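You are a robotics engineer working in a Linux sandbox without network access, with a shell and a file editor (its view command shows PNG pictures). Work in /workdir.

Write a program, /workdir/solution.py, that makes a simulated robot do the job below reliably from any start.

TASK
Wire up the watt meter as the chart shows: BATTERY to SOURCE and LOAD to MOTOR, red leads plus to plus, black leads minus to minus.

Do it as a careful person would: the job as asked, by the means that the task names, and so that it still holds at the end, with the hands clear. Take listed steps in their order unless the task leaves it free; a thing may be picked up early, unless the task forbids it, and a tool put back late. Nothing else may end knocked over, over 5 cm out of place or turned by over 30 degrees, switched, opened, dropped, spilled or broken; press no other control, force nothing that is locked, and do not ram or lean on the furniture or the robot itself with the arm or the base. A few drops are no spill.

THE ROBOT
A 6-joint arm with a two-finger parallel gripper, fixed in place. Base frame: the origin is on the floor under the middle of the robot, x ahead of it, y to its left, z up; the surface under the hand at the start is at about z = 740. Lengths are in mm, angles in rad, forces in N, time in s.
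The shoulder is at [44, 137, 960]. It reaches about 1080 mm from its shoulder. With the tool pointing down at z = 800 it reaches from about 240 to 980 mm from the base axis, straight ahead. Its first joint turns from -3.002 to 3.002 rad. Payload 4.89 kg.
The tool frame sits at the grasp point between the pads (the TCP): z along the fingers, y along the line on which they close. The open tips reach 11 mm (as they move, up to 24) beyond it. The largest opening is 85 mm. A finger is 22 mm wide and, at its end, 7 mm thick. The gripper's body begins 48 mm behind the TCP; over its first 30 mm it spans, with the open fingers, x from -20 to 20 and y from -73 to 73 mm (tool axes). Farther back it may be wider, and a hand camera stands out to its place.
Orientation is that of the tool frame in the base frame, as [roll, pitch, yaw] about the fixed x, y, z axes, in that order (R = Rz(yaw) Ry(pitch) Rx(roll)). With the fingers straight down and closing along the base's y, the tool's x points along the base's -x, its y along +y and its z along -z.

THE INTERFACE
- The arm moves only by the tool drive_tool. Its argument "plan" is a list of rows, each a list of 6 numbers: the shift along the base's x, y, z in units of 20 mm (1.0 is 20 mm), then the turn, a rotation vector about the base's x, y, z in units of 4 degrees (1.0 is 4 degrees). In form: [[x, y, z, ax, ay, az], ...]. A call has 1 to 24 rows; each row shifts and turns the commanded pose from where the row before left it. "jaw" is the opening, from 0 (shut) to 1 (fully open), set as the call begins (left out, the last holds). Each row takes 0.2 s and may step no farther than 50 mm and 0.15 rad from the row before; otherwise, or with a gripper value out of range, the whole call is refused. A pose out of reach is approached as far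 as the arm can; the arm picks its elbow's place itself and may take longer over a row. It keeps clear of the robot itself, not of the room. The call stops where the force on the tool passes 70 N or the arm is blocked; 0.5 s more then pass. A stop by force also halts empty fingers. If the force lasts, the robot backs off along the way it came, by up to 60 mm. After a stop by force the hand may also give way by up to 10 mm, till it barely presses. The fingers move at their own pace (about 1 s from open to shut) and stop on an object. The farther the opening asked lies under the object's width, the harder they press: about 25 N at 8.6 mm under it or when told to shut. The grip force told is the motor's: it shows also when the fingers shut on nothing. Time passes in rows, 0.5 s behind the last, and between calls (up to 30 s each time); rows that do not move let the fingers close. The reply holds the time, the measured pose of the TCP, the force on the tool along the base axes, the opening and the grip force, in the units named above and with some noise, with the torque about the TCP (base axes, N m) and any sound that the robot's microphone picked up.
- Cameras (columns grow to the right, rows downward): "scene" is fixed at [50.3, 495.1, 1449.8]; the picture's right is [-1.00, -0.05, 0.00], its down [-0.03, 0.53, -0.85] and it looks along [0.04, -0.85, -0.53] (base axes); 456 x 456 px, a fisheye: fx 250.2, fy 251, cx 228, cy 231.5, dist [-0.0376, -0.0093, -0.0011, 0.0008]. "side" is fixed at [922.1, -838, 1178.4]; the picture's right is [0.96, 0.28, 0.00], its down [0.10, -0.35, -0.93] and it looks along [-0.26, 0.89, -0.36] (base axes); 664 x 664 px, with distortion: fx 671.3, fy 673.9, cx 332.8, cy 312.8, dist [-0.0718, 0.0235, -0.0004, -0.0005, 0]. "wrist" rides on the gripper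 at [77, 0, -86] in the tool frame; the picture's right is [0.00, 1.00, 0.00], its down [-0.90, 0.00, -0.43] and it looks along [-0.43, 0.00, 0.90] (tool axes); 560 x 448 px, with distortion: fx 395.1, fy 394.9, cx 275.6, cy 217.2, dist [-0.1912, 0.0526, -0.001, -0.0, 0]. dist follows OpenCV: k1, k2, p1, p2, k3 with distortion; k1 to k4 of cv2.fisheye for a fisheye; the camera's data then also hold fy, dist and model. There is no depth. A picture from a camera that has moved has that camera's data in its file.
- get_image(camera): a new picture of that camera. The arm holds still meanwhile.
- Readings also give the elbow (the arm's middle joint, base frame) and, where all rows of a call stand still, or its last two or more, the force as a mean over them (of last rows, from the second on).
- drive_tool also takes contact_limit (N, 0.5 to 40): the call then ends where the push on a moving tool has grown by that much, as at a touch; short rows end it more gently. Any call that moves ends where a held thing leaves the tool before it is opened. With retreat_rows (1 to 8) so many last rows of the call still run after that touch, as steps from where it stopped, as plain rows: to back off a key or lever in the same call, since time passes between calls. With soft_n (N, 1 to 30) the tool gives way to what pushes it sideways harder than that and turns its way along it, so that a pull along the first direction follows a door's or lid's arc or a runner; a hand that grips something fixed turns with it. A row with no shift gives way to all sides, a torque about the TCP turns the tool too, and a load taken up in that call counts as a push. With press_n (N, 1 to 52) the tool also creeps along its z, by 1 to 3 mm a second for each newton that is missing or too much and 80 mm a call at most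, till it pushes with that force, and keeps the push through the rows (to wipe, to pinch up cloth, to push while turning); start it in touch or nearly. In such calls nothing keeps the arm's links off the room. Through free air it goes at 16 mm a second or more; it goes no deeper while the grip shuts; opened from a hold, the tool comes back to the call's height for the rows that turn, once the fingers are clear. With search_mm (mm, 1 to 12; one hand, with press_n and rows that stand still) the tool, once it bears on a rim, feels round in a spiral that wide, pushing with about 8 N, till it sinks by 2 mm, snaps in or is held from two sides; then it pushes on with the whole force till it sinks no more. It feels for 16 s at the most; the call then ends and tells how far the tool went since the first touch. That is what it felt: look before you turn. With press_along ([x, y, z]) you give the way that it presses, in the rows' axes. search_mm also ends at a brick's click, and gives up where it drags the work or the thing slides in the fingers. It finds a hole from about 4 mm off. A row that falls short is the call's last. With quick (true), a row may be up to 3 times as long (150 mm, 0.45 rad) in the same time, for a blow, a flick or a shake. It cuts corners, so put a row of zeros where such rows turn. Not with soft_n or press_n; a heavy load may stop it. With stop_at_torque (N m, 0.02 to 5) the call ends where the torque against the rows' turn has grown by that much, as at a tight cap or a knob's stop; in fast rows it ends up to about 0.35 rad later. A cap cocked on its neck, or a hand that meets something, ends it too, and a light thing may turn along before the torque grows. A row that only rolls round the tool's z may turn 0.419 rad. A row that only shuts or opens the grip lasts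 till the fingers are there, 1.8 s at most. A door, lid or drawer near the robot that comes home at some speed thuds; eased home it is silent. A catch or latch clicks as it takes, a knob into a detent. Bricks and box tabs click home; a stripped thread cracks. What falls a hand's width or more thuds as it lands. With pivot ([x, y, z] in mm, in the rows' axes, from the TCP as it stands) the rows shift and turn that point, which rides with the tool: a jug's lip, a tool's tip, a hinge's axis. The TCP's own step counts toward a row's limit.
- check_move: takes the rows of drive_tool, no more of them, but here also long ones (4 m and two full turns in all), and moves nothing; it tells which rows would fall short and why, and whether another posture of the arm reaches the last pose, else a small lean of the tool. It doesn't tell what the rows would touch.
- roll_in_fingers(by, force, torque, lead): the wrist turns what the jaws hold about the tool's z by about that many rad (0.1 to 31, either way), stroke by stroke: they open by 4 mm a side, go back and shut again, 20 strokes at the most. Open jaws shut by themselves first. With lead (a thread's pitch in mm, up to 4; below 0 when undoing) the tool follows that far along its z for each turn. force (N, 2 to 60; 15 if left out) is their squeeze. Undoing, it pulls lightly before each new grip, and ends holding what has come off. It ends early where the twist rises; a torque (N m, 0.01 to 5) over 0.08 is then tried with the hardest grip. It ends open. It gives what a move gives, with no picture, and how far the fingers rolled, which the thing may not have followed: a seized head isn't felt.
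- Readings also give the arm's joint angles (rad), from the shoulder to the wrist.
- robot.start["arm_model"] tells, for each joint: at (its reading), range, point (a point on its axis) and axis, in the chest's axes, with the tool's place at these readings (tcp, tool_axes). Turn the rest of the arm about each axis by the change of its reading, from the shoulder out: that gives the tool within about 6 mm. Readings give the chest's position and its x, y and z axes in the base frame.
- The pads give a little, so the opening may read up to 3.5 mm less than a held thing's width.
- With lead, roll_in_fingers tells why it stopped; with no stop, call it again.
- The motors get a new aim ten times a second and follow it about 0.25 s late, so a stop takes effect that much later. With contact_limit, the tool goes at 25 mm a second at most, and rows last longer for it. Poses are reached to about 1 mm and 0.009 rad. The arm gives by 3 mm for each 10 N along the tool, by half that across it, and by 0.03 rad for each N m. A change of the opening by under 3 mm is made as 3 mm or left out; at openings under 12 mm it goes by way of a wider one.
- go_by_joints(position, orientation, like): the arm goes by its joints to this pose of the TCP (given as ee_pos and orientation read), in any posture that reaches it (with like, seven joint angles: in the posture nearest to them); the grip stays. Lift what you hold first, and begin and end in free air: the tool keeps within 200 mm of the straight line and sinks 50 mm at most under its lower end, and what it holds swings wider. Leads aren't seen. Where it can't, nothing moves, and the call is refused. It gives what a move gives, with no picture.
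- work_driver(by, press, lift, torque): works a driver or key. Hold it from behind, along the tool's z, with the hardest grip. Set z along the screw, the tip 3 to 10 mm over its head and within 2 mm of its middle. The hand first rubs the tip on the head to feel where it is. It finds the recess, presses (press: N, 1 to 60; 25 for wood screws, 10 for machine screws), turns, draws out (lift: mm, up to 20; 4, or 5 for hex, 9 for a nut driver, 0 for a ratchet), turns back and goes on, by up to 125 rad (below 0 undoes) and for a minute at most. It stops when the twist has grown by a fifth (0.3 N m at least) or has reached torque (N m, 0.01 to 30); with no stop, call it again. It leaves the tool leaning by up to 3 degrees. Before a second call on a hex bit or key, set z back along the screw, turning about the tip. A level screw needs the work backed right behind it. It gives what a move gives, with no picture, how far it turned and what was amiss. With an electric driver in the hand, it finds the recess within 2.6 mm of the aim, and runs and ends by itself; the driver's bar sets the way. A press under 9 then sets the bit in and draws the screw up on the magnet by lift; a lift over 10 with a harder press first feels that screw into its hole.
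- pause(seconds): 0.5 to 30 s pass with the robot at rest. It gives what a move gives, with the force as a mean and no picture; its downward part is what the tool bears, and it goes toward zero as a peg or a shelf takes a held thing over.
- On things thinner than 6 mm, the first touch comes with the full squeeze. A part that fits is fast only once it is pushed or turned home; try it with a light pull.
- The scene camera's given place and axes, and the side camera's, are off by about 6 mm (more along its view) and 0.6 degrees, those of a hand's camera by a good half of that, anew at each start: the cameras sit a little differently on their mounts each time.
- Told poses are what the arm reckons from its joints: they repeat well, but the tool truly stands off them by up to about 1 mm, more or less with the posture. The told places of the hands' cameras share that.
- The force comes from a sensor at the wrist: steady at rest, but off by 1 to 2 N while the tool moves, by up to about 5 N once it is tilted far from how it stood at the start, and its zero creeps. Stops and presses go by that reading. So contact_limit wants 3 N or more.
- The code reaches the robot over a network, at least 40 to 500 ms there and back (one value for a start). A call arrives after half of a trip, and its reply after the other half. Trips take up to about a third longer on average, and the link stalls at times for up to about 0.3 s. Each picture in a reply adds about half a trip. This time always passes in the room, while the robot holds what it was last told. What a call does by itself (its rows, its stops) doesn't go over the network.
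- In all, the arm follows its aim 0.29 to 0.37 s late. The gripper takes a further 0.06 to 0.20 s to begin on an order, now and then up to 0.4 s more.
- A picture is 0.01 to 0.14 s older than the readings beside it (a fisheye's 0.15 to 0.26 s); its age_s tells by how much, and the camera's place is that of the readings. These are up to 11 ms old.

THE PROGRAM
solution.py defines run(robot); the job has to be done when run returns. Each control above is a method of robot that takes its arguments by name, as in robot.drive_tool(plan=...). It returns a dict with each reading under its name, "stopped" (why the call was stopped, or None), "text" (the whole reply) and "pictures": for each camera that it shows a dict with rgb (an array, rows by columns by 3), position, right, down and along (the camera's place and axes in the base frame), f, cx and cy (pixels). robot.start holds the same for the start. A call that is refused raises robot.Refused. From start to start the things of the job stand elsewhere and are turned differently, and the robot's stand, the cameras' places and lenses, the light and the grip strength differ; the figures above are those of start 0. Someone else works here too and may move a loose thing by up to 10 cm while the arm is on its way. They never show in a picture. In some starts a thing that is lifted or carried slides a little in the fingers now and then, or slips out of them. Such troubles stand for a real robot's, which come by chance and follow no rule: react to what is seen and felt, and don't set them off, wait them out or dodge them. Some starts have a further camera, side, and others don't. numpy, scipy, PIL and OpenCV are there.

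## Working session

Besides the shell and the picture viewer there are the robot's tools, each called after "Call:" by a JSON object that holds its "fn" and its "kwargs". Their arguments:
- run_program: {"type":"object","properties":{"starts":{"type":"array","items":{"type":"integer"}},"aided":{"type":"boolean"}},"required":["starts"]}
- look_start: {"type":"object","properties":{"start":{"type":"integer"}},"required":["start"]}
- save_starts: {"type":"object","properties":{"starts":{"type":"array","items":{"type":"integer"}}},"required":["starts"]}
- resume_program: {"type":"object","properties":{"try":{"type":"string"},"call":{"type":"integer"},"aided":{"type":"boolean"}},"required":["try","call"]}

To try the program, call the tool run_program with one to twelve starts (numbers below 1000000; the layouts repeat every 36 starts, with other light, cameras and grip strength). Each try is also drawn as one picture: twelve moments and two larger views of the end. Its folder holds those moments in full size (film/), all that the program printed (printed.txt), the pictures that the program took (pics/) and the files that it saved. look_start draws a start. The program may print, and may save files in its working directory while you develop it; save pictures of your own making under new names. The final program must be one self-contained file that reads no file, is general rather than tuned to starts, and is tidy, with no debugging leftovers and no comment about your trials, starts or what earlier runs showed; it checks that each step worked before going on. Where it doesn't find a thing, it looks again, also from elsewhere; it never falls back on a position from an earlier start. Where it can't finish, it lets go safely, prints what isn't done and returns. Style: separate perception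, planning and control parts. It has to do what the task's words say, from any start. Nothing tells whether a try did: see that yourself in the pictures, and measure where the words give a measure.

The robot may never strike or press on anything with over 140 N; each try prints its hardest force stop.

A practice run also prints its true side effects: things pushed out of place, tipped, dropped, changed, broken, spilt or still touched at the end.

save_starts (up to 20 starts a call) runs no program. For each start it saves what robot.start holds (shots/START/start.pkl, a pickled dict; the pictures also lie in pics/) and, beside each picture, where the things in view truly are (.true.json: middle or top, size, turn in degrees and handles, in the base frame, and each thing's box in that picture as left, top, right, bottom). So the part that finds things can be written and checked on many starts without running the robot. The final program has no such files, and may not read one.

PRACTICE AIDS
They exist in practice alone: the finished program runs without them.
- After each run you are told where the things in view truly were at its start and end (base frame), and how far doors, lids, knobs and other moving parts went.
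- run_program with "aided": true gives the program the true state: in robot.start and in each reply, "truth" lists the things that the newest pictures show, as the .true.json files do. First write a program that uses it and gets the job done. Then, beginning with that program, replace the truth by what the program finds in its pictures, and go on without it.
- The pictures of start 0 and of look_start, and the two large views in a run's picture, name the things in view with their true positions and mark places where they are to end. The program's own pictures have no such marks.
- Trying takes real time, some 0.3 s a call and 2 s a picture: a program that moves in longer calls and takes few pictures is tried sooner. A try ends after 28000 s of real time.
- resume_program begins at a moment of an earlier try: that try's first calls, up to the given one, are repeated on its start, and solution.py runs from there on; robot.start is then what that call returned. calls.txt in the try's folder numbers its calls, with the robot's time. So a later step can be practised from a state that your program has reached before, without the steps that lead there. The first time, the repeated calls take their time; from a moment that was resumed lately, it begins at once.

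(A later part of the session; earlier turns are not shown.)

Call:
{"fn": "run_program", "kwargs": {"starts": [2064,2065,2066,2067,2068,2069,2070,2071,2072,2073,2074,2075]}}

```text
start 2064: the program ran to its end; ended at 479 s after 272 calls; force stops 0; side effects: none; picture: runs/035_start2064/film.png
truly, at the start (base frame, mm): red test lead middle [265.0, -408.0, 743.0]; red banana plug middle [348.0, -430.0, 746.0], turned -126.0 degrees; red banana plug middle [312.0, -480.0, 746.0], turned -126.0 degrees; black test lead middle [303.0, -530.0, 743.0]; black banana plug middle [388.0, -515.0, 746.0], turned -101.0 degrees; black banana plug middle [376.0, -576.0, 746.0], turned -101.0 degrees; red test lead middle [302.0, -632.0, 743.0]; red banana plug middle [388.0, -624.0, 746.0], turned -106.0 degrees; red banana plug middle [371.0, -683.0, 746.0], turned -106.0 degrees; black test lead middle [249.0, -773.0, 743.0]; black banana plug middle [329.0, -740.0, 746.0], turned -89.0 degrees; black banana plug middle [330.0, -802.0, 746.0], turned -89.0 degrees
truly, at the end (base frame, mm): red test lead middle [389.0, -484.0, 768.0]; red banana plug middle [462.0, -416.0, 778.0], turned -90.0 degrees; red banana plug middle [462.0, -548.0, 778.0], turned -90.0 degrees; black test lead middle [389.0, -518.0, 766.0]; black banana plug middle [462.0, -454.0, 778.0], turned -90.0 degrees; black banana plug middle [462.0, -586.0, 778.0], turned -90.0 degrees; red test lead middle [389.0, -702.0, 767.0]; red banana plug middle [462.0, -634.0, 778.0], turned -90.0 degrees; red banana plug middle [462.0, -766.0, 778.0], turned -90.0 degrees; black test lead middle [388.0, -736.0, 768.0]; black banana plug middle [462.0, -672.0, 778.0],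 turned -90.0 degrees; black banana plug middle [462.0, -804.0, 778.0], turned -90.0 degrees; wiring chart middle [644.0, -610.0, 873.0], turned -90.0 degrees; wing rib middle [288.0, -909.0, 758.0], turned -90.0 degrees; wing rib middle [294.0, -943.0, 758.0], turned -90.0 degrees; rib holder middle [275.0, -960.0, 746.0], turned -90.0 degrees
BATTERY -: done
SOURCE -: done
MOTOR +: done
LOAD +: done
LOAD -: done
MOTOR -: done
SOURCE +: done
BATTERY +: done
All four leads are plugged in as the chart shows.

start 2065: the program ran to its end; ended at 555 s after 294 calls; force stops 0; side effects: none; picture: runs/035_start2065/film.png
truly, at the start (base frame, mm): red test lead middle [592.0, -143.0, 743.0]; red banana plug middle [579.0, -58.0, 746.0], turned -13.0 degrees; red banana plug middle [640.0, -71.0, 746.0], turned -13.0 degrees; black test lead middle [663.0, -207.0, 743.0]; black banana plug middle [706.0, -132.0, 746.0], turned -51.0 degrees; black banana plug middle [745.0, -180.0, 746.0], turned -51.0 degrees; red test lead middle [779.0, -220.0, 743.0]; red banana plug middle [821.0, -145.0, 746.0], turned -51.0 degrees; red banana plug middle [861.0, -193.0, 746.0], turned -50.0 degrees; black test lead middle [884.0, -344.0, 743.0]; black banana plug middle [889.0, -258.0, 746.0], turned -24.0 degrees; black banana plug middle [945.0, -283.0, 746.0], turned -24.0 degrees; large motor bell middle [453.0, 71.0, 756.0], turned -45.0 degrees; copper stator middle [541.0, 152.0, 751.0], turned -45.0 degrees; brass nut middle [368.0, 113.0, 747.0], turned -45.0 degrees; burnt stator middle [304.0, 191.0, 751.0], turned -45.0 degrees
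truly, at the end (base frame, mm): red test lead middle [688.0, -67.0, 769.0]; red banana plug middle [692.0, 33.0, 778.0], turned -45.0 degrees; red banana plug middle [785.0, -61.0, 778.0], turned -45.0 degrees; black test lead middle [712.0, -92.0, 767.0]; black banana plug middle [718.0, 6.0, 778.0], turned -45.0 degrees; black banana plug middle [812.0, -88.0, 778.0], turned -45.0 degrees; red test lead middle [842.0, -221.0, 767.0]; red banana plug middle [846.0, -122.0, 778.0], turned -45.0 degrees; red banana plug middle [939.0, -215.0, 778.0], turned -45.0 degrees; black test lead middle [865.0, -246.0, 769.0]; black banana plug middle [872.0, -149.0, 778.0], turned -45.0 degrees; black banana plug middle [966.0, -242.0, 778.0], turned -45.0 degrees; large motor bell middle [453.0, 71.0, 756.0], turned -45.0 degrees; copper stator middle [541.0, 152.0, 751.0], turned -45.0 degrees; wiring chart middle [957.0, 24.0, 873.0], turned -45.0 degrees; brass nut middle [368.0, 113.0, 747.0], turned -45.0 degrees
BATTERY -: done
SOURCE -: done
MOTOR +: done
LOAD +: done
SOURCE +: done
BATTERY +: done
dragging a black plug clear: done
LOAD -: done
MOTOR -: done
All four leads are plugged in as the chart shows.

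start 2066: the program ran to its end; ended at 548 s after 322 calls; force stops 0; side effects: none; picture: runs/035_start2066/film.png
truly, at the start (base frame, mm): red test lead middle [622.0, -183.0, 743.0]; red banana plug middle [657.0, -105.0, 746.0], turned -46.0 degrees; red banana plug middle [701.0, -149.0, 746.0], turned -46.0 degrees; black test lead middle [643.0, -94.0, 743.0]; black banana plug middle [692.0, -22.0, 746.0], turned -55.0 degrees; black banana plug middle [727.0, -73.0, 746.0], turned -55.0 degrees; red test lead middle [758.0, -293.0, 743.0]; red banana plug middle [788.0, -212.0, 746.0], turned -42.0 degrees; red banana plug middle [834.0, -254.0, 746.0], turned -42.0 degrees; black test lead middle [875.0, -324.0, 743.0]; black banana plug middle [923.0, -252.0, 746.0], turned -54.0 degrees; black banana plug middle [959.0, -303.0, 746.0], turned -54.0 degrees; large motor bell middle [453.0, 71.0, 756.0], turned -45.0 degrees; copper stator middle [541.0, 152.0, 751.0], turned -45.0 degrees; wiring chart middle [957.0, 24.0, 873.0], turned -45.0 degrees; brass nut middle [368.0, 113.0, 747.0], turned -45.0 degrees
truly, at the end (base frame, mm): red test lead middle [692.0, -67.0, 763.0]; red banana plug middle [692.0, 32.0, 778.0], turned -45.0 degrees; red banana plug middle [785.0, -61.0, 778.0], turned -45.0 degrees; black test lead middle [710.0, -81.0, 762.0]; black banana plug middle [718.0, 6.0, 778.0], turned -45.0 degrees; black banana plug middle [812.0, -88.0, 778.0], turned -45.0 degrees; red test lead middle [842.0, -221.0, 769.0]; red banana plug middle [846.0, -122.0, 778.0], turned -45.0 degrees; red banana plug middle [939.0, -215.0, 778.0], turned -45.0 degrees; black test lead middle [866.0, -246.0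, 767.0]; black banana plug middle [873.0, -149.0, 778.0], turned -45.0 degrees; black banana plug middle [966.0, -242.0, 778.0], turned -45.0 degrees; large motor bell middle [453.0, 71.0, 756.0], turned -45.0 degrees; copper stator middle [541.0, 152.0, 751.0], turned -45.0 degrees; wiring chart middle [957.0, 24.0, 873.0], turned -45.0 degrees; brass nut middle [368.0, 113.0, 747.0], turned -45.0 degrees
SOURCE +: done
BATTERY +: done
LOAD -: done
MOTOR -: done
BATTERY -: done
SOURCE -: something lies under the fingers
dragging a red plug clear: done
MOTOR +: done
LOAD +: done
dragging a black plug clear: done
SOURCE -: done
All four leads are plugged in as the chart shows.

start 2067: the program ran to its end; ended at 601 s after 299 calls; force stops 0; side effects: none; picture: runs/035_start2067/film.png
truly, at the start (base frame, mm): red test lead middle [292.0, -373.0, 743.0]; red banana plug middle [376.0, -389.0, 746.0], turned -122.0 degrees; red banana plug middle [344.0, -441.0, 746.0], turned -122.0 degrees; black test lead middle [331.0, -529.0, 743.0]; black banana plug middle [410.0, -493.0, 746.0], turned -87.0 degrees; black banana plug middle [414.0, -555.0, 746.0], turned -87.0 degrees; red test lead middle [263.0, -650.0, 743.0]; red banana plug middle [338.0, -609.0, 746.0], turned -83.0 degrees; red banana plug middle [346.0, -670.0, 746.0], turned -83.0 degrees; black test lead middle [346.0, -684.0, 743.0]; black banana plug middle [427.0, -654.0, 746.0], turned -91.0 degrees; black banana plug middle [427.0, -716.0, 746.0], turned -91.0 degrees; leaflet middle [639.0, -90.0, 873.0], turned -90.0 degrees; copper stator middle [440.0, -225.0, 751.0], turned -90.0 degrees; large motor bell middle [320.0, -220.0, 756.0], turned -90.0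 degrees; wiring chart middle [644.0, -610.0, 873.0], turned -90.0 degrees
truly, at the end (base frame, mm): red test lead middle [389.0, -483.0, 768.0]; red banana plug middle [462.0, -416.0, 778.0], turned -90.0 degrees; red banana plug middle [462.0, -548.0, 778.0], turned -90.0 degrees; black test lead middle [389.0, -518.0, 767.0]; black banana plug middle [462.0, -454.0, 778.0], turned -90.0 degrees; black banana plug middle [462.0, -586.0, 778.0], turned -90.0 degrees; red test lead middle [389.0, -701.0, 768.0]; red banana plug middle [462.0, -634.0, 778.0], turned -90.0 degrees; red banana plug middle [462.0, -766.0, 778.0], turned -90.0 degrees; black test lead middle [390.0, -736.0, 764.0]; black banana plug middle [462.0, -672.0, 778.0], turned -90.0 degrees; black banana plug middle [462.0, -804.0, 778.0], turned -90.0 degrees; large motor bell middle [320.0, -220.0, 756.0], turned -90.0 degrees; copper stator middle [440.0, -225.0, 751.0], turned -90.0 degrees; wiring chart middle [644.0, -610.0, 873.0], turned -90.0 degrees; brass nut middle [290.0, -130.0, 747.0], turned -90.0 degrees
LOAD -: done
MOTOR -: done
BATTERY -: done
SOURCE -: done
SOURCE +: done
BATTERY +: done
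dragging a red plug clear: done
MOTOR +: done
LOAD +: done
All four leads are plugged in as the chart shows.

start 2068: the program ran to its end; ended at 518 s after 300 calls; force stops 0; side effects: none; picture: runs/035_start2068/film.png
truly, at the start (base frame, mm): red test lead middle [458.0, 218.0, 743.0]; red banana plug middle [440.0, 302.0, 746.0], turned -9.0 degrees; red banana plug middle [501.0, 293.0, 746.0], turned -9.0 degrees; black test lead middle [512.0, 353.0, 743.0]; black banana plug middle [455.0, 419.0, 746.0], turned 20.0 degrees; black banana plug middle [514.0, 440.0, 746.0], turned 20.0 degrees; red test lead middle [657.0, 323.0, 743.0]; red banana plug middle [650.0, 409.0, 746.0], turned -17.0 degrees; red banana plug middle [710.0, 391.0, 746.0], turned -17.0 degrees; black test lead middle [773.0, 288.0, 743.0]; black banana plug middle [753.0, 372.0, 746.0], turned -8.0 degrees; black banana plug middle [815.0, 364.0, 746.0], turned -7.0 degrees
truly, at the end (base frame, mm): red test lead middle [483.0, 389.0, 768.0]; red banana plug middle [416.0, 462.0, 778.0], turned 0.0 degrees; red banana plug middle [548.0, 462.0, 778.0], turned 0.0 degrees; black test lead middle [518.0, 388.0, 766.0]; black banana plug middle [454.0, 462.0, 778.0], turned 0.0 degrees; black banana plug middle [586.0, 462.0, 778.0], turned 0.0 degrees; red test lead middle [702.0, 389.0, 767.0]; red banana plug middle [634.0, 462.0, 778.0], turned 0.0 degrees; red banana plug middle [766.0, 462.0, 778.0], turned 0.0 degrees; black test lead middle [736.0, 388.0, 768.0]; black banana plug middle [672.0, 462.0, 778.0], turned 0.0 degrees; black banana plug middle [804.0, 462.0, 778.0], turned 0.0 degrees; large motor bell middle [220.0,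 320.0, 756.0], turned 0.0 degrees; copper stator middle [225.0, 440.0, 751.0], turned 0.0 degrees; wiring chart middle [610.0, 644.0, 873.0], turned 0.0 degrees; brass nut middle [130.0, 290.0, 747.0], turned 0.0 degrees
BATTERY -: done
SOURCE -: done
MOTOR +: done
LOAD +: done
SOURCE +: done
BATTERY +: done
dragging a black plug clear: done
LOAD -: done
MOTOR -: done
All four leads are plugged in as the chart shows.

start 2069: the program ran to its end; ended at 517 s after 294 calls; force stops 0; side effects: none; picture: runs/035_start2069/film.png
truly, at the start (base frame, mm): red test lead middle [597.0, -12.0, 743.0]; red banana plug middle [619.0, 71.0, 746.0], turned -36.0 degrees; red banana plug middle [669.0, 35.0, 746.0], turned -36.0 degrees; black test lead middle [707.0, -122.0, 743.0]; black banana plug middle [717.0, -37.0, 746.0], turned -28.0 degrees; black banana plug middle [772.0, -66.0, 746.0], turned -28.0 degrees; red test lead middle [746.0, -219.0, 743.0]; red banana plug middle [782.0, -141.0, 746.0], turned -46.0 degrees; red banana plug middle [825.0, -186.0, 746.0], turned -46.0 degrees; black test lead middle [883.0, -271.0, 743.0]; black banana plug middle [901.0, -187.0, 746.0], turned -34.0 degrees; black banana plug middle [953.0, -221.0, 746.0], turned -34.0 degrees
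truly, at the end (base frame, mm): red test lead middle [688.0, 4.0, 767.0]; red banana plug middle [692.0, 103.0, 778.0], turned -45.0 degrees; red banana plug middle [785.0, 10.0, 778.0], turned -45.0 degrees; black test lead middle [712.0, -21.0, 768.0]; black banana plug middle [718.0, 76.0, 778.0], turned -45.0 degrees; black banana plug middle [812.0, -17.0, 778.0], turned -45.0 degrees; red test lead middle [842.0, -151.0, 769.0]; red banana plug middle [846.0, -51.0, 778.0], turned -45.0 degrees; red banana plug middle [939.0, -144.0, 778.0], turned -45.0 degrees; black test lead middle [866.0, -175.0, 767.0]; black banana plug middle [873.0, -78.0, 778.0], turned -45.0 degrees; black banana plug middle [966.0, -171.0, 778.0], turned -45.0 degrees; large motor bell middle [453.0, 141.0, 756.0], turned -45.0 degrees; copper stator middle [541.0, 223.0, 751.0], turned -45.0 degrees; wiring chart middle [957.0, 95.0, 873.0], turned -45.0 degrees; brass nut middle [368.0, 184.0, 747.0], turned -45.0 degrees
LOAD -: done
MOTOR -: done
SOURCE +: done
BATTERY +: done
MOTOR +: done
LOAD +: done
dragging a black plug clear: done
BATTERY -: done
SOURCE -: done
All four leads are plugged in as the chart shows.

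start 2070: the program ran to its end; ended at 563 s after 296 calls; force stops 0; side effects: none; picture: runs/035_start2070/film.png
truly, at the start (base frame, mm): red test lead middle [504.0, 78.0, 743.0]; red banana plug middle [580.0, 118.0, 746.0], turned -84.0 degrees; red banana plug middle [587.0, 56.0, 746.0], turned -84.0 degrees; black test lead middle [613.0, -78.0, 743.0]; black banana plug middle [670.0, -13.0, 746.0], turned -62.0 degrees; black banana plug middle [699.0, -67.0, 746.0], turned -62.0 degrees; red test lead middle [760.0, -132.0, 743.0]; red banana plug middle [776.0, -48.0, 746.0], turned -32.0 degrees; red banana plug middle [828.0, -81.0, 746.0], turned -32.0 degrees; black test lead middle [815.0, -234.0, 743.0]; black banana plug middle [864.0, -163.0, 746.0], turned -56.0 degrees; black banana plug middle [899.0, -214.0, 746.0], turned -56.0 degrees; copper stator middle [506.0, 258.0, 751.0], turned -45.0 degrees; large motor bell middle [417.0, 177.0, 756.0], turned -45.0 degrees; leaflet middle [551.0, 494.0, 873.0], turned -45.0 degrees; brass nut middle [332.0, 219.0, 747.0], turned -45.0 degrees
truly, at the end (base frame, mm): red test lead middle [652.0, 39.0, 768.0]; red banana plug middle [656.0, 139.0, 778.0], turned -45.0 degrees; red banana plug middle [749.0, 45.0, 778.0], turned -45.0 degrees; black test lead middle [677.0, 14.0, 766.0]; black banana plug middle [683.0, 112.0, 778.0], turned -45.0 degrees; black banana plug middle [776.0, 18.0, 778.0], turned -45.0 degrees; red test lead middle [807.0, -115.0, 767.0]; red banana plug middle [810.0, -16.0, 778.0], turned -45.0 degrees; red banana plug middle [904.0, -109.0, 778.0], turned -45.0 degrees; black test lead middle [830.0, -140.0, 768.0]; black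 banana plug middle [837.0, -42.0, 778.0], turned -45.0 degrees; black banana plug middle [931.0, -136.0, 778.0], turned -45.0 degrees; large motor bell middle [417.0, 177.0, 756.0], turned -45.0 degrees; copper stator middle [506.0, 258.0, 751.0], turned -45.0 degrees; wiring chart middle [922.0, 130.0, 873.0], turned -45.0 degrees; brass nut middle [332.0, 219.0, 747.0], turned -45.0 degrees
BATTERY -: done
SOURCE -: done
MOTOR +: done
LOAD +: done
SOURCE +: done
BATTERY +: done
dragging a black plug clear: done
LOAD -: done
MOTOR -: done
All four leads are plugged in as the chart shows.

start 2071: the program ran to its end; ended at 551 s after 289 calls; force stops 0; side effects: none; picture: runs/035_start2071/film.png
truly, at the start (base frame, mm): red test lead middle [647.0, -258.0, 743.0]; red banana plug middle [670.0, -176.0, 746.0], turned -37.0 degrees; red banana plug middle [719.0, -213.0, 746.0], turned -37.0 degrees; black test lead middle [689.0, -128.0, 743.0]; black banana plug middle [755.0, -76.0, 746.0], turned -72.0 degrees; black banana plug middle [775.0, -135.0, 746.0], turned -72.0 degrees; red test lead middle [786.0, -313.0, 743.0]; red banana plug middle [809.0, -230.0, 746.0], turned -38.0 degrees; red banana plug middle [859.0, -266.0, 746.0], turned -36.0 degrees; black test lead middle [834.0, -369.0, 743.0]; black banana plug middle [910.0, -325.0, 746.0], turned -78.0 degrees; black banana plug middle [912.0, -367.0, 746.0], turned -62.0 degrees; large motor bell middle [488.0, 35.0, 756.0], turned -45.0 degrees; copper stator middle [576.0, 117.0, 751.0], turned -45.0 degrees; brass nut middle [403.0, 78.0, 747.0], turned -45.0 degrees; wiring chart middle [993.0, -12.0, 873.0], turned -45.0 degrees
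truly, at the end (base frame, mm): red test lead middle [723.0, -102.0, 768.0]; red banana plug middle [727.0, -3.0, 778.0], turned -45.0 degrees; red banana plug middle [820.0, -96.0, 778.0], turned -45.0 degrees; black test lead middle [747.0, -126.0, 767.0]; black banana plug middle [754.0, -30.0, 778.0], turned -45.0 degrees; black banana plug middle [847.0, -123.0, 778.0], turned -45.0 degrees; red test lead middle [877.0, -257.0, 767.0]; red banana plug middle [881.0, -157.0, 778.0], turned -45.0 degrees; red banana plug middle [974.0, -250.0, 778.0], turned -45.0 degrees; black test lead middle [901.0, -282.0, 769.0]; black banana plug middle [908.0, -184.0, 778.0], turned -45.0 degrees; black banana plug middle [1001.0, -277.0, 778.0], turned -45.0 degrees; wiring chart middle [993.0, -12.0, 873.0], turned -45.0 degrees; wing rib middle [952.0, -475.0, 758.0], turned -45.0 degrees; wing rib middle [980.0, -495.0, 758.0], turned -45.0 degrees; rib holder middle [979.0, -520.0, 746.0], turned -45.0 degrees
BATTERY -: done
SOURCE -: done
MOTOR +: done
LOAD +: done
LOAD -: done
MOTOR -: done
SOURCE +: done
BATTERY +: done
All four leads are plugged in as the chart shows.

start 2072: the program ran to its end; ended at 527 s after 295 calls; force stops 0; side effects: none; picture: runs/035_start2072/film.png
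truly, at the start (base frame, mm): red test lead middle [633.0, -50.0, 743.0]; red banana plug middle [687.0, 17.0, 746.0], turned -60.0 degrees; red banana plug middle [718.0, -36.0, 746.0], turned -60.0 degrees; black test lead middle [790.0, -178.0, 743.0]; black banana plug middle [828.0, -100.0, 746.0], turned -47.0 degrees; black banana plug middle [870.0, -146.0, 746.0], turned -47.0 degrees; red test lead middle [801.0, -214.0, 744.0]; red banana plug middle [836.0, -135.0, 746.0], turned -44.0 degrees; red banana plug middle [879.0, -179.0, 746.0], turned -45.0 degrees; black test lead middle [932.0, -325.0, 743.0]; black banana plug middle [923.0, -239.0, 746.0], turned -15.0 degrees; black banana plug middle [983.0, -255.0, 746.0], turned -14.0 degrees; large motor bell middle [488.0, 106.0, 756.0], turned -45.0 degrees; copper stator middle [576.0, 187.0, 751.0], turned -45.0 degrees
truly, at the end (base frame, mm): red test lead middle [723.0, -31.0, 766.0]; red banana plug middle [727.0, 68.0, 778.0], turned -45.0 degrees; red banana plug middle [820.0, -25.0, 778.0], turned -45.0 degrees; black test lead middle [749.0, -58.0, 767.0]; black banana plug middle [754.0, 41.0, 778.0], turned -45.0 degrees; black banana plug middle [847.0, -52.0, 778.0], turned -45.0 degrees; red test lead middle [876.0, -184.0, 764.0]; red banana plug middle [881.0, -86.0, 778.0], turned -45.0 degrees; red banana plug middle [974.0, -180.0, 778.0], turned -45.0 degrees; black test lead middle [901.0, -211.0, 768.0]; black banana plug middle [908.0, -113.0, 778.0], turned -45.0 degrees; black banana plug middle [1001.0, -206.0, 778.0], turned -45.0 degrees; large motor bell middle [488.0, 106.0, 756.0], turned -45.0 degrees; copper stator middle [576.0, 187.0, 751.0], turned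 -45.0 degrees; wiring chart middle [993.0, 59.0, 873.0], turned -45.0 degrees; brass nut middle [403.0, 148.0, 747.0], turned -45.0 degrees
SOURCE +: done
BATTERY +: done
BATTERY -: done
SOURCE -: done
MOTOR +: done
LOAD -: done
MOTOR -: done
dragging a red plug clear: done
LOAD +: done
All four leads are plugged in as the chart shows.

start 2073: the program ran to its end; ended at 511 s after 273 calls; force stops 0; side effects: none; picture: runs/035_start2073/film.png
truly, at the start (base frame, mm): red test lead middle [442.0, 275.0, 743.0]; red banana plug middle [409.0, 355.0, 746.0], turned 1.0 degrees; red banana plug middle [471.0, 356.0, 746.0], turned 1.0 degrees; black test lead middle [543.0, 296.0, 744.0]; black banana plug middle [526.0, 381.0, 746.0], turned -10.0 degrees; black banana plug middle [588.0, 370.0, 746.0], turned -11.0 degrees; red test lead middle [612.0, 327.0, 743.0]; red banana plug middle [636.0, 409.0, 746.0], turned -38.0 degrees; red banana plug middle [685.0, 371.0, 746.0], turned -38.0 degrees; black test lead middle [782.0, 302.0, 743.0]; black banana plug middle [771.0, 388.0, 746.0], turned -14.0 degrees; black banana plug middle [831.0, 373.0, 746.0], turned -14.0 degrees; large motor bell middle [220.0, 320.0, 756.0], turned 0.0 degrees
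truly, at the end (base frame, mm): red test lead middle [483.0, 389.0, 769.0]; red banana plug middle [416.0, 462.0, 778.0], turned 0.0 degrees; red banana plug middle [548.0, 462.0, 778.0], turned 0.0 degrees; black test lead middle [518.0, 388.0, 767.0]; black banana plug middle [454.0, 462.0, 778.0], turned 0.0 degrees; black banana plug middle [586.0, 462.0, 778.0], turned 0.0 degrees; red test lead middle [701.0, 389.0, 769.0]; red banana plug middle [634.0, 462.0, 778.0], turned 0.0 degrees; red banana plug middle [766.0, 462.0, 778.0], turned 0.0 degrees; black test lead middle [736.0, 388.0, 767.0]; black banana plug middle [672.0, 462.0, 778.0], turned 0.0 degrees; black banana plug middle [804.0, 462.0, 778.0], turned 0.0 degrees; large motor bell middle [220.0, 320.0, 756.0], turned 0.0 degrees; copper stator middle [225.0, 440.0, 751.0], turned 0.0 degrees; wiring chart middle [610.0, 644.0, 873.0], turned 0.0 degrees; brass nut middle [130.0, 290.0, 747.0], turned 0.0 degrees
LOAD -: done
MOTOR -: done
BATTERY -: done
SOURCE -: done
SOURCE +: done
BATTERY +: done
MOTOR +: done
LOAD +: done
All four leads are plugged in as the chart shows.

start 2074: the program ran to its end; ended at 494 s after 278 calls; force stops 0; side effects: none; picture: runs/035_start2074/film.png
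truly, at the start (base frame, mm): red test lead middle [501.0, 242.0, 743.0]; red banana plug middle [438.0, 300.0, 746.0], turned 26.0 degrees; red banana plug middle [494.0, 327.0, 746.0], turned 26.0 degrees; black test lead middle [590.0, 338.0, 743.0]; black banana plug middle [526.0, 396.0, 746.0], turned 26.0 degrees; black banana plug middle [582.0, 424.0, 746.0], turned 27.0 degrees; red test lead middle [642.0, 312.0, 744.0]; red banana plug middle [632.0, 397.0, 746.0], turned -14.0 degrees; red banana plug middle [693.0, 383.0, 746.0], turned -16.0 degrees; black test lead middle [812.0, 251.0, 743.0]; black banana plug middle [749.0, 310.0, 746.0], turned 26.0 degrees; black banana plug middle [805.0, 337.0, 746.0], turned 26.0 degrees
truly, at the end (base frame, mm): red test lead middle [484.0, 389.0, 768.0]; red banana plug middle [416.0, 462.0, 778.0], turned 0.0 degrees; red banana plug middle [548.0, 462.0, 778.0], turned 0.0 degrees; black test lead middle [518.0, 388.0, 766.0]; black banana plug middle [454.0, 462.0, 778.0], turned 0.0 degrees; black banana plug middle [586.0, 462.0, 778.0], turned 0.0 degrees; red test lead middle [702.0, 389.0, 767.0]; red banana plug middle [634.0, 462.0, 778.0], turned 0.0 degrees; red banana plug middle [766.0, 462.0, 778.0], turned 0.0 degrees; black test lead middle [736.0, 388.0, 768.0]; black banana plug middle [672.0, 462.0, 778.0], turned 0.0 degrees; black banana plug middle [804.0, 462.0, 778.0], turned 0.0 degrees; large motor bell middle [220.0, 320.0, 756.0], turned 0.0 degrees; copper stator middle [225.0, 440.0, 751.0], turned 0.0 degrees; wiring chart middle [610.0, 644.0, 873.0], turned 0.0 degrees; brass nut middle [130.0, 290.0, 747.0], turned 0.0 degrees
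BATTERY -: done
SOURCE -: done
MOTOR +: done
LOAD +: done
SOURCE +: done
BATTERY +: done
LOAD -: done
MOTOR -: done
All four leads are plugged in as the chart shows.

start 2075: the program ran to its end; ended at 520 s after 292 calls; force stops 0; side effects: none; picture: runs/035_start2075/film.png
truly, at the start (base frame, mm): red test lead middle [555.0, 9.0, 743.0]; red banana plug middle [574.0, 92.0, 746.0], turned -35.0 degrees; red banana plug middle [625.0, 57.0, 746.0], turned -35.0 degrees; black test lead middle [643.0, -31.0, 744.0]; black banana plug middle [680.0, 49.0, 746.0], turned -47.0 degrees; black banana plug middle [722.0, -1.0, 746.0], turned -45.0 degrees; red test lead middle [690.0, -75.0, 745.0]; red banana plug middle [760.0, -27.0, 746.0], turned -78.0 degrees; red banana plug middle [776.0, -87.0, 746.0], turned -78.0 degrees; black test lead middle [802.0, -218.0, 743.0]; black banana plug middle [857.0, -151.0, 746.0], turned -60.0 degrees; black banana plug middle [888.0, -205.0, 746.0], turned -60.0 degrees
truly, at the end (base frame, mm): red test lead middle [652.0, 39.0, 768.0]; red banana plug middle [656.0, 139.0, 778.0], turned -45.0 degrees; red banana plug middle [749.0, 45.0, 778.0], turned -45.0 degrees; black test lead middle [679.0, 13.0, 764.0]; black banana plug middle [683.0, 112.0, 778.0], turned -45.0 degrees; black banana plug middle [776.0, 19.0, 778.0], turned -46.0 degrees; red test lead middle [807.0, -115.0, 769.0]; red banana plug middle [810.0, -16.0, 778.0], turned -45.0 degrees; red banana plug middle [904.0, -109.0, 778.0], turned -45.0 degrees; black test lead middle [831.0, -140.0, 767.0]; black banana plug middle [837.0, -42.0, 778.0], turned -45.0 degrees; black banana plug middle [931.0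, -136.0, 778.0], turned -45.0 degrees; wiring chart middle [922.0, 130.0, 873.0], turned -45.0 degrees; wing rib middle [881.0, -334.0, 758.0], turned -45.0 degrees; wing rib middle [909.0, -353.0, 758.0], turned -45.0 degrees; rib holder middle [909.0, -378.0, 746.0], turned -45.0 degrees
SOURCE -: done
BATTERY -: done
dragging a red plug clear: done
LOAD -: done
MOTOR -: done
MOTOR +: done
LOAD +: done
SOURCE +: done
BATTERY +: done
All four leads are plugged in as the chart shows.
```

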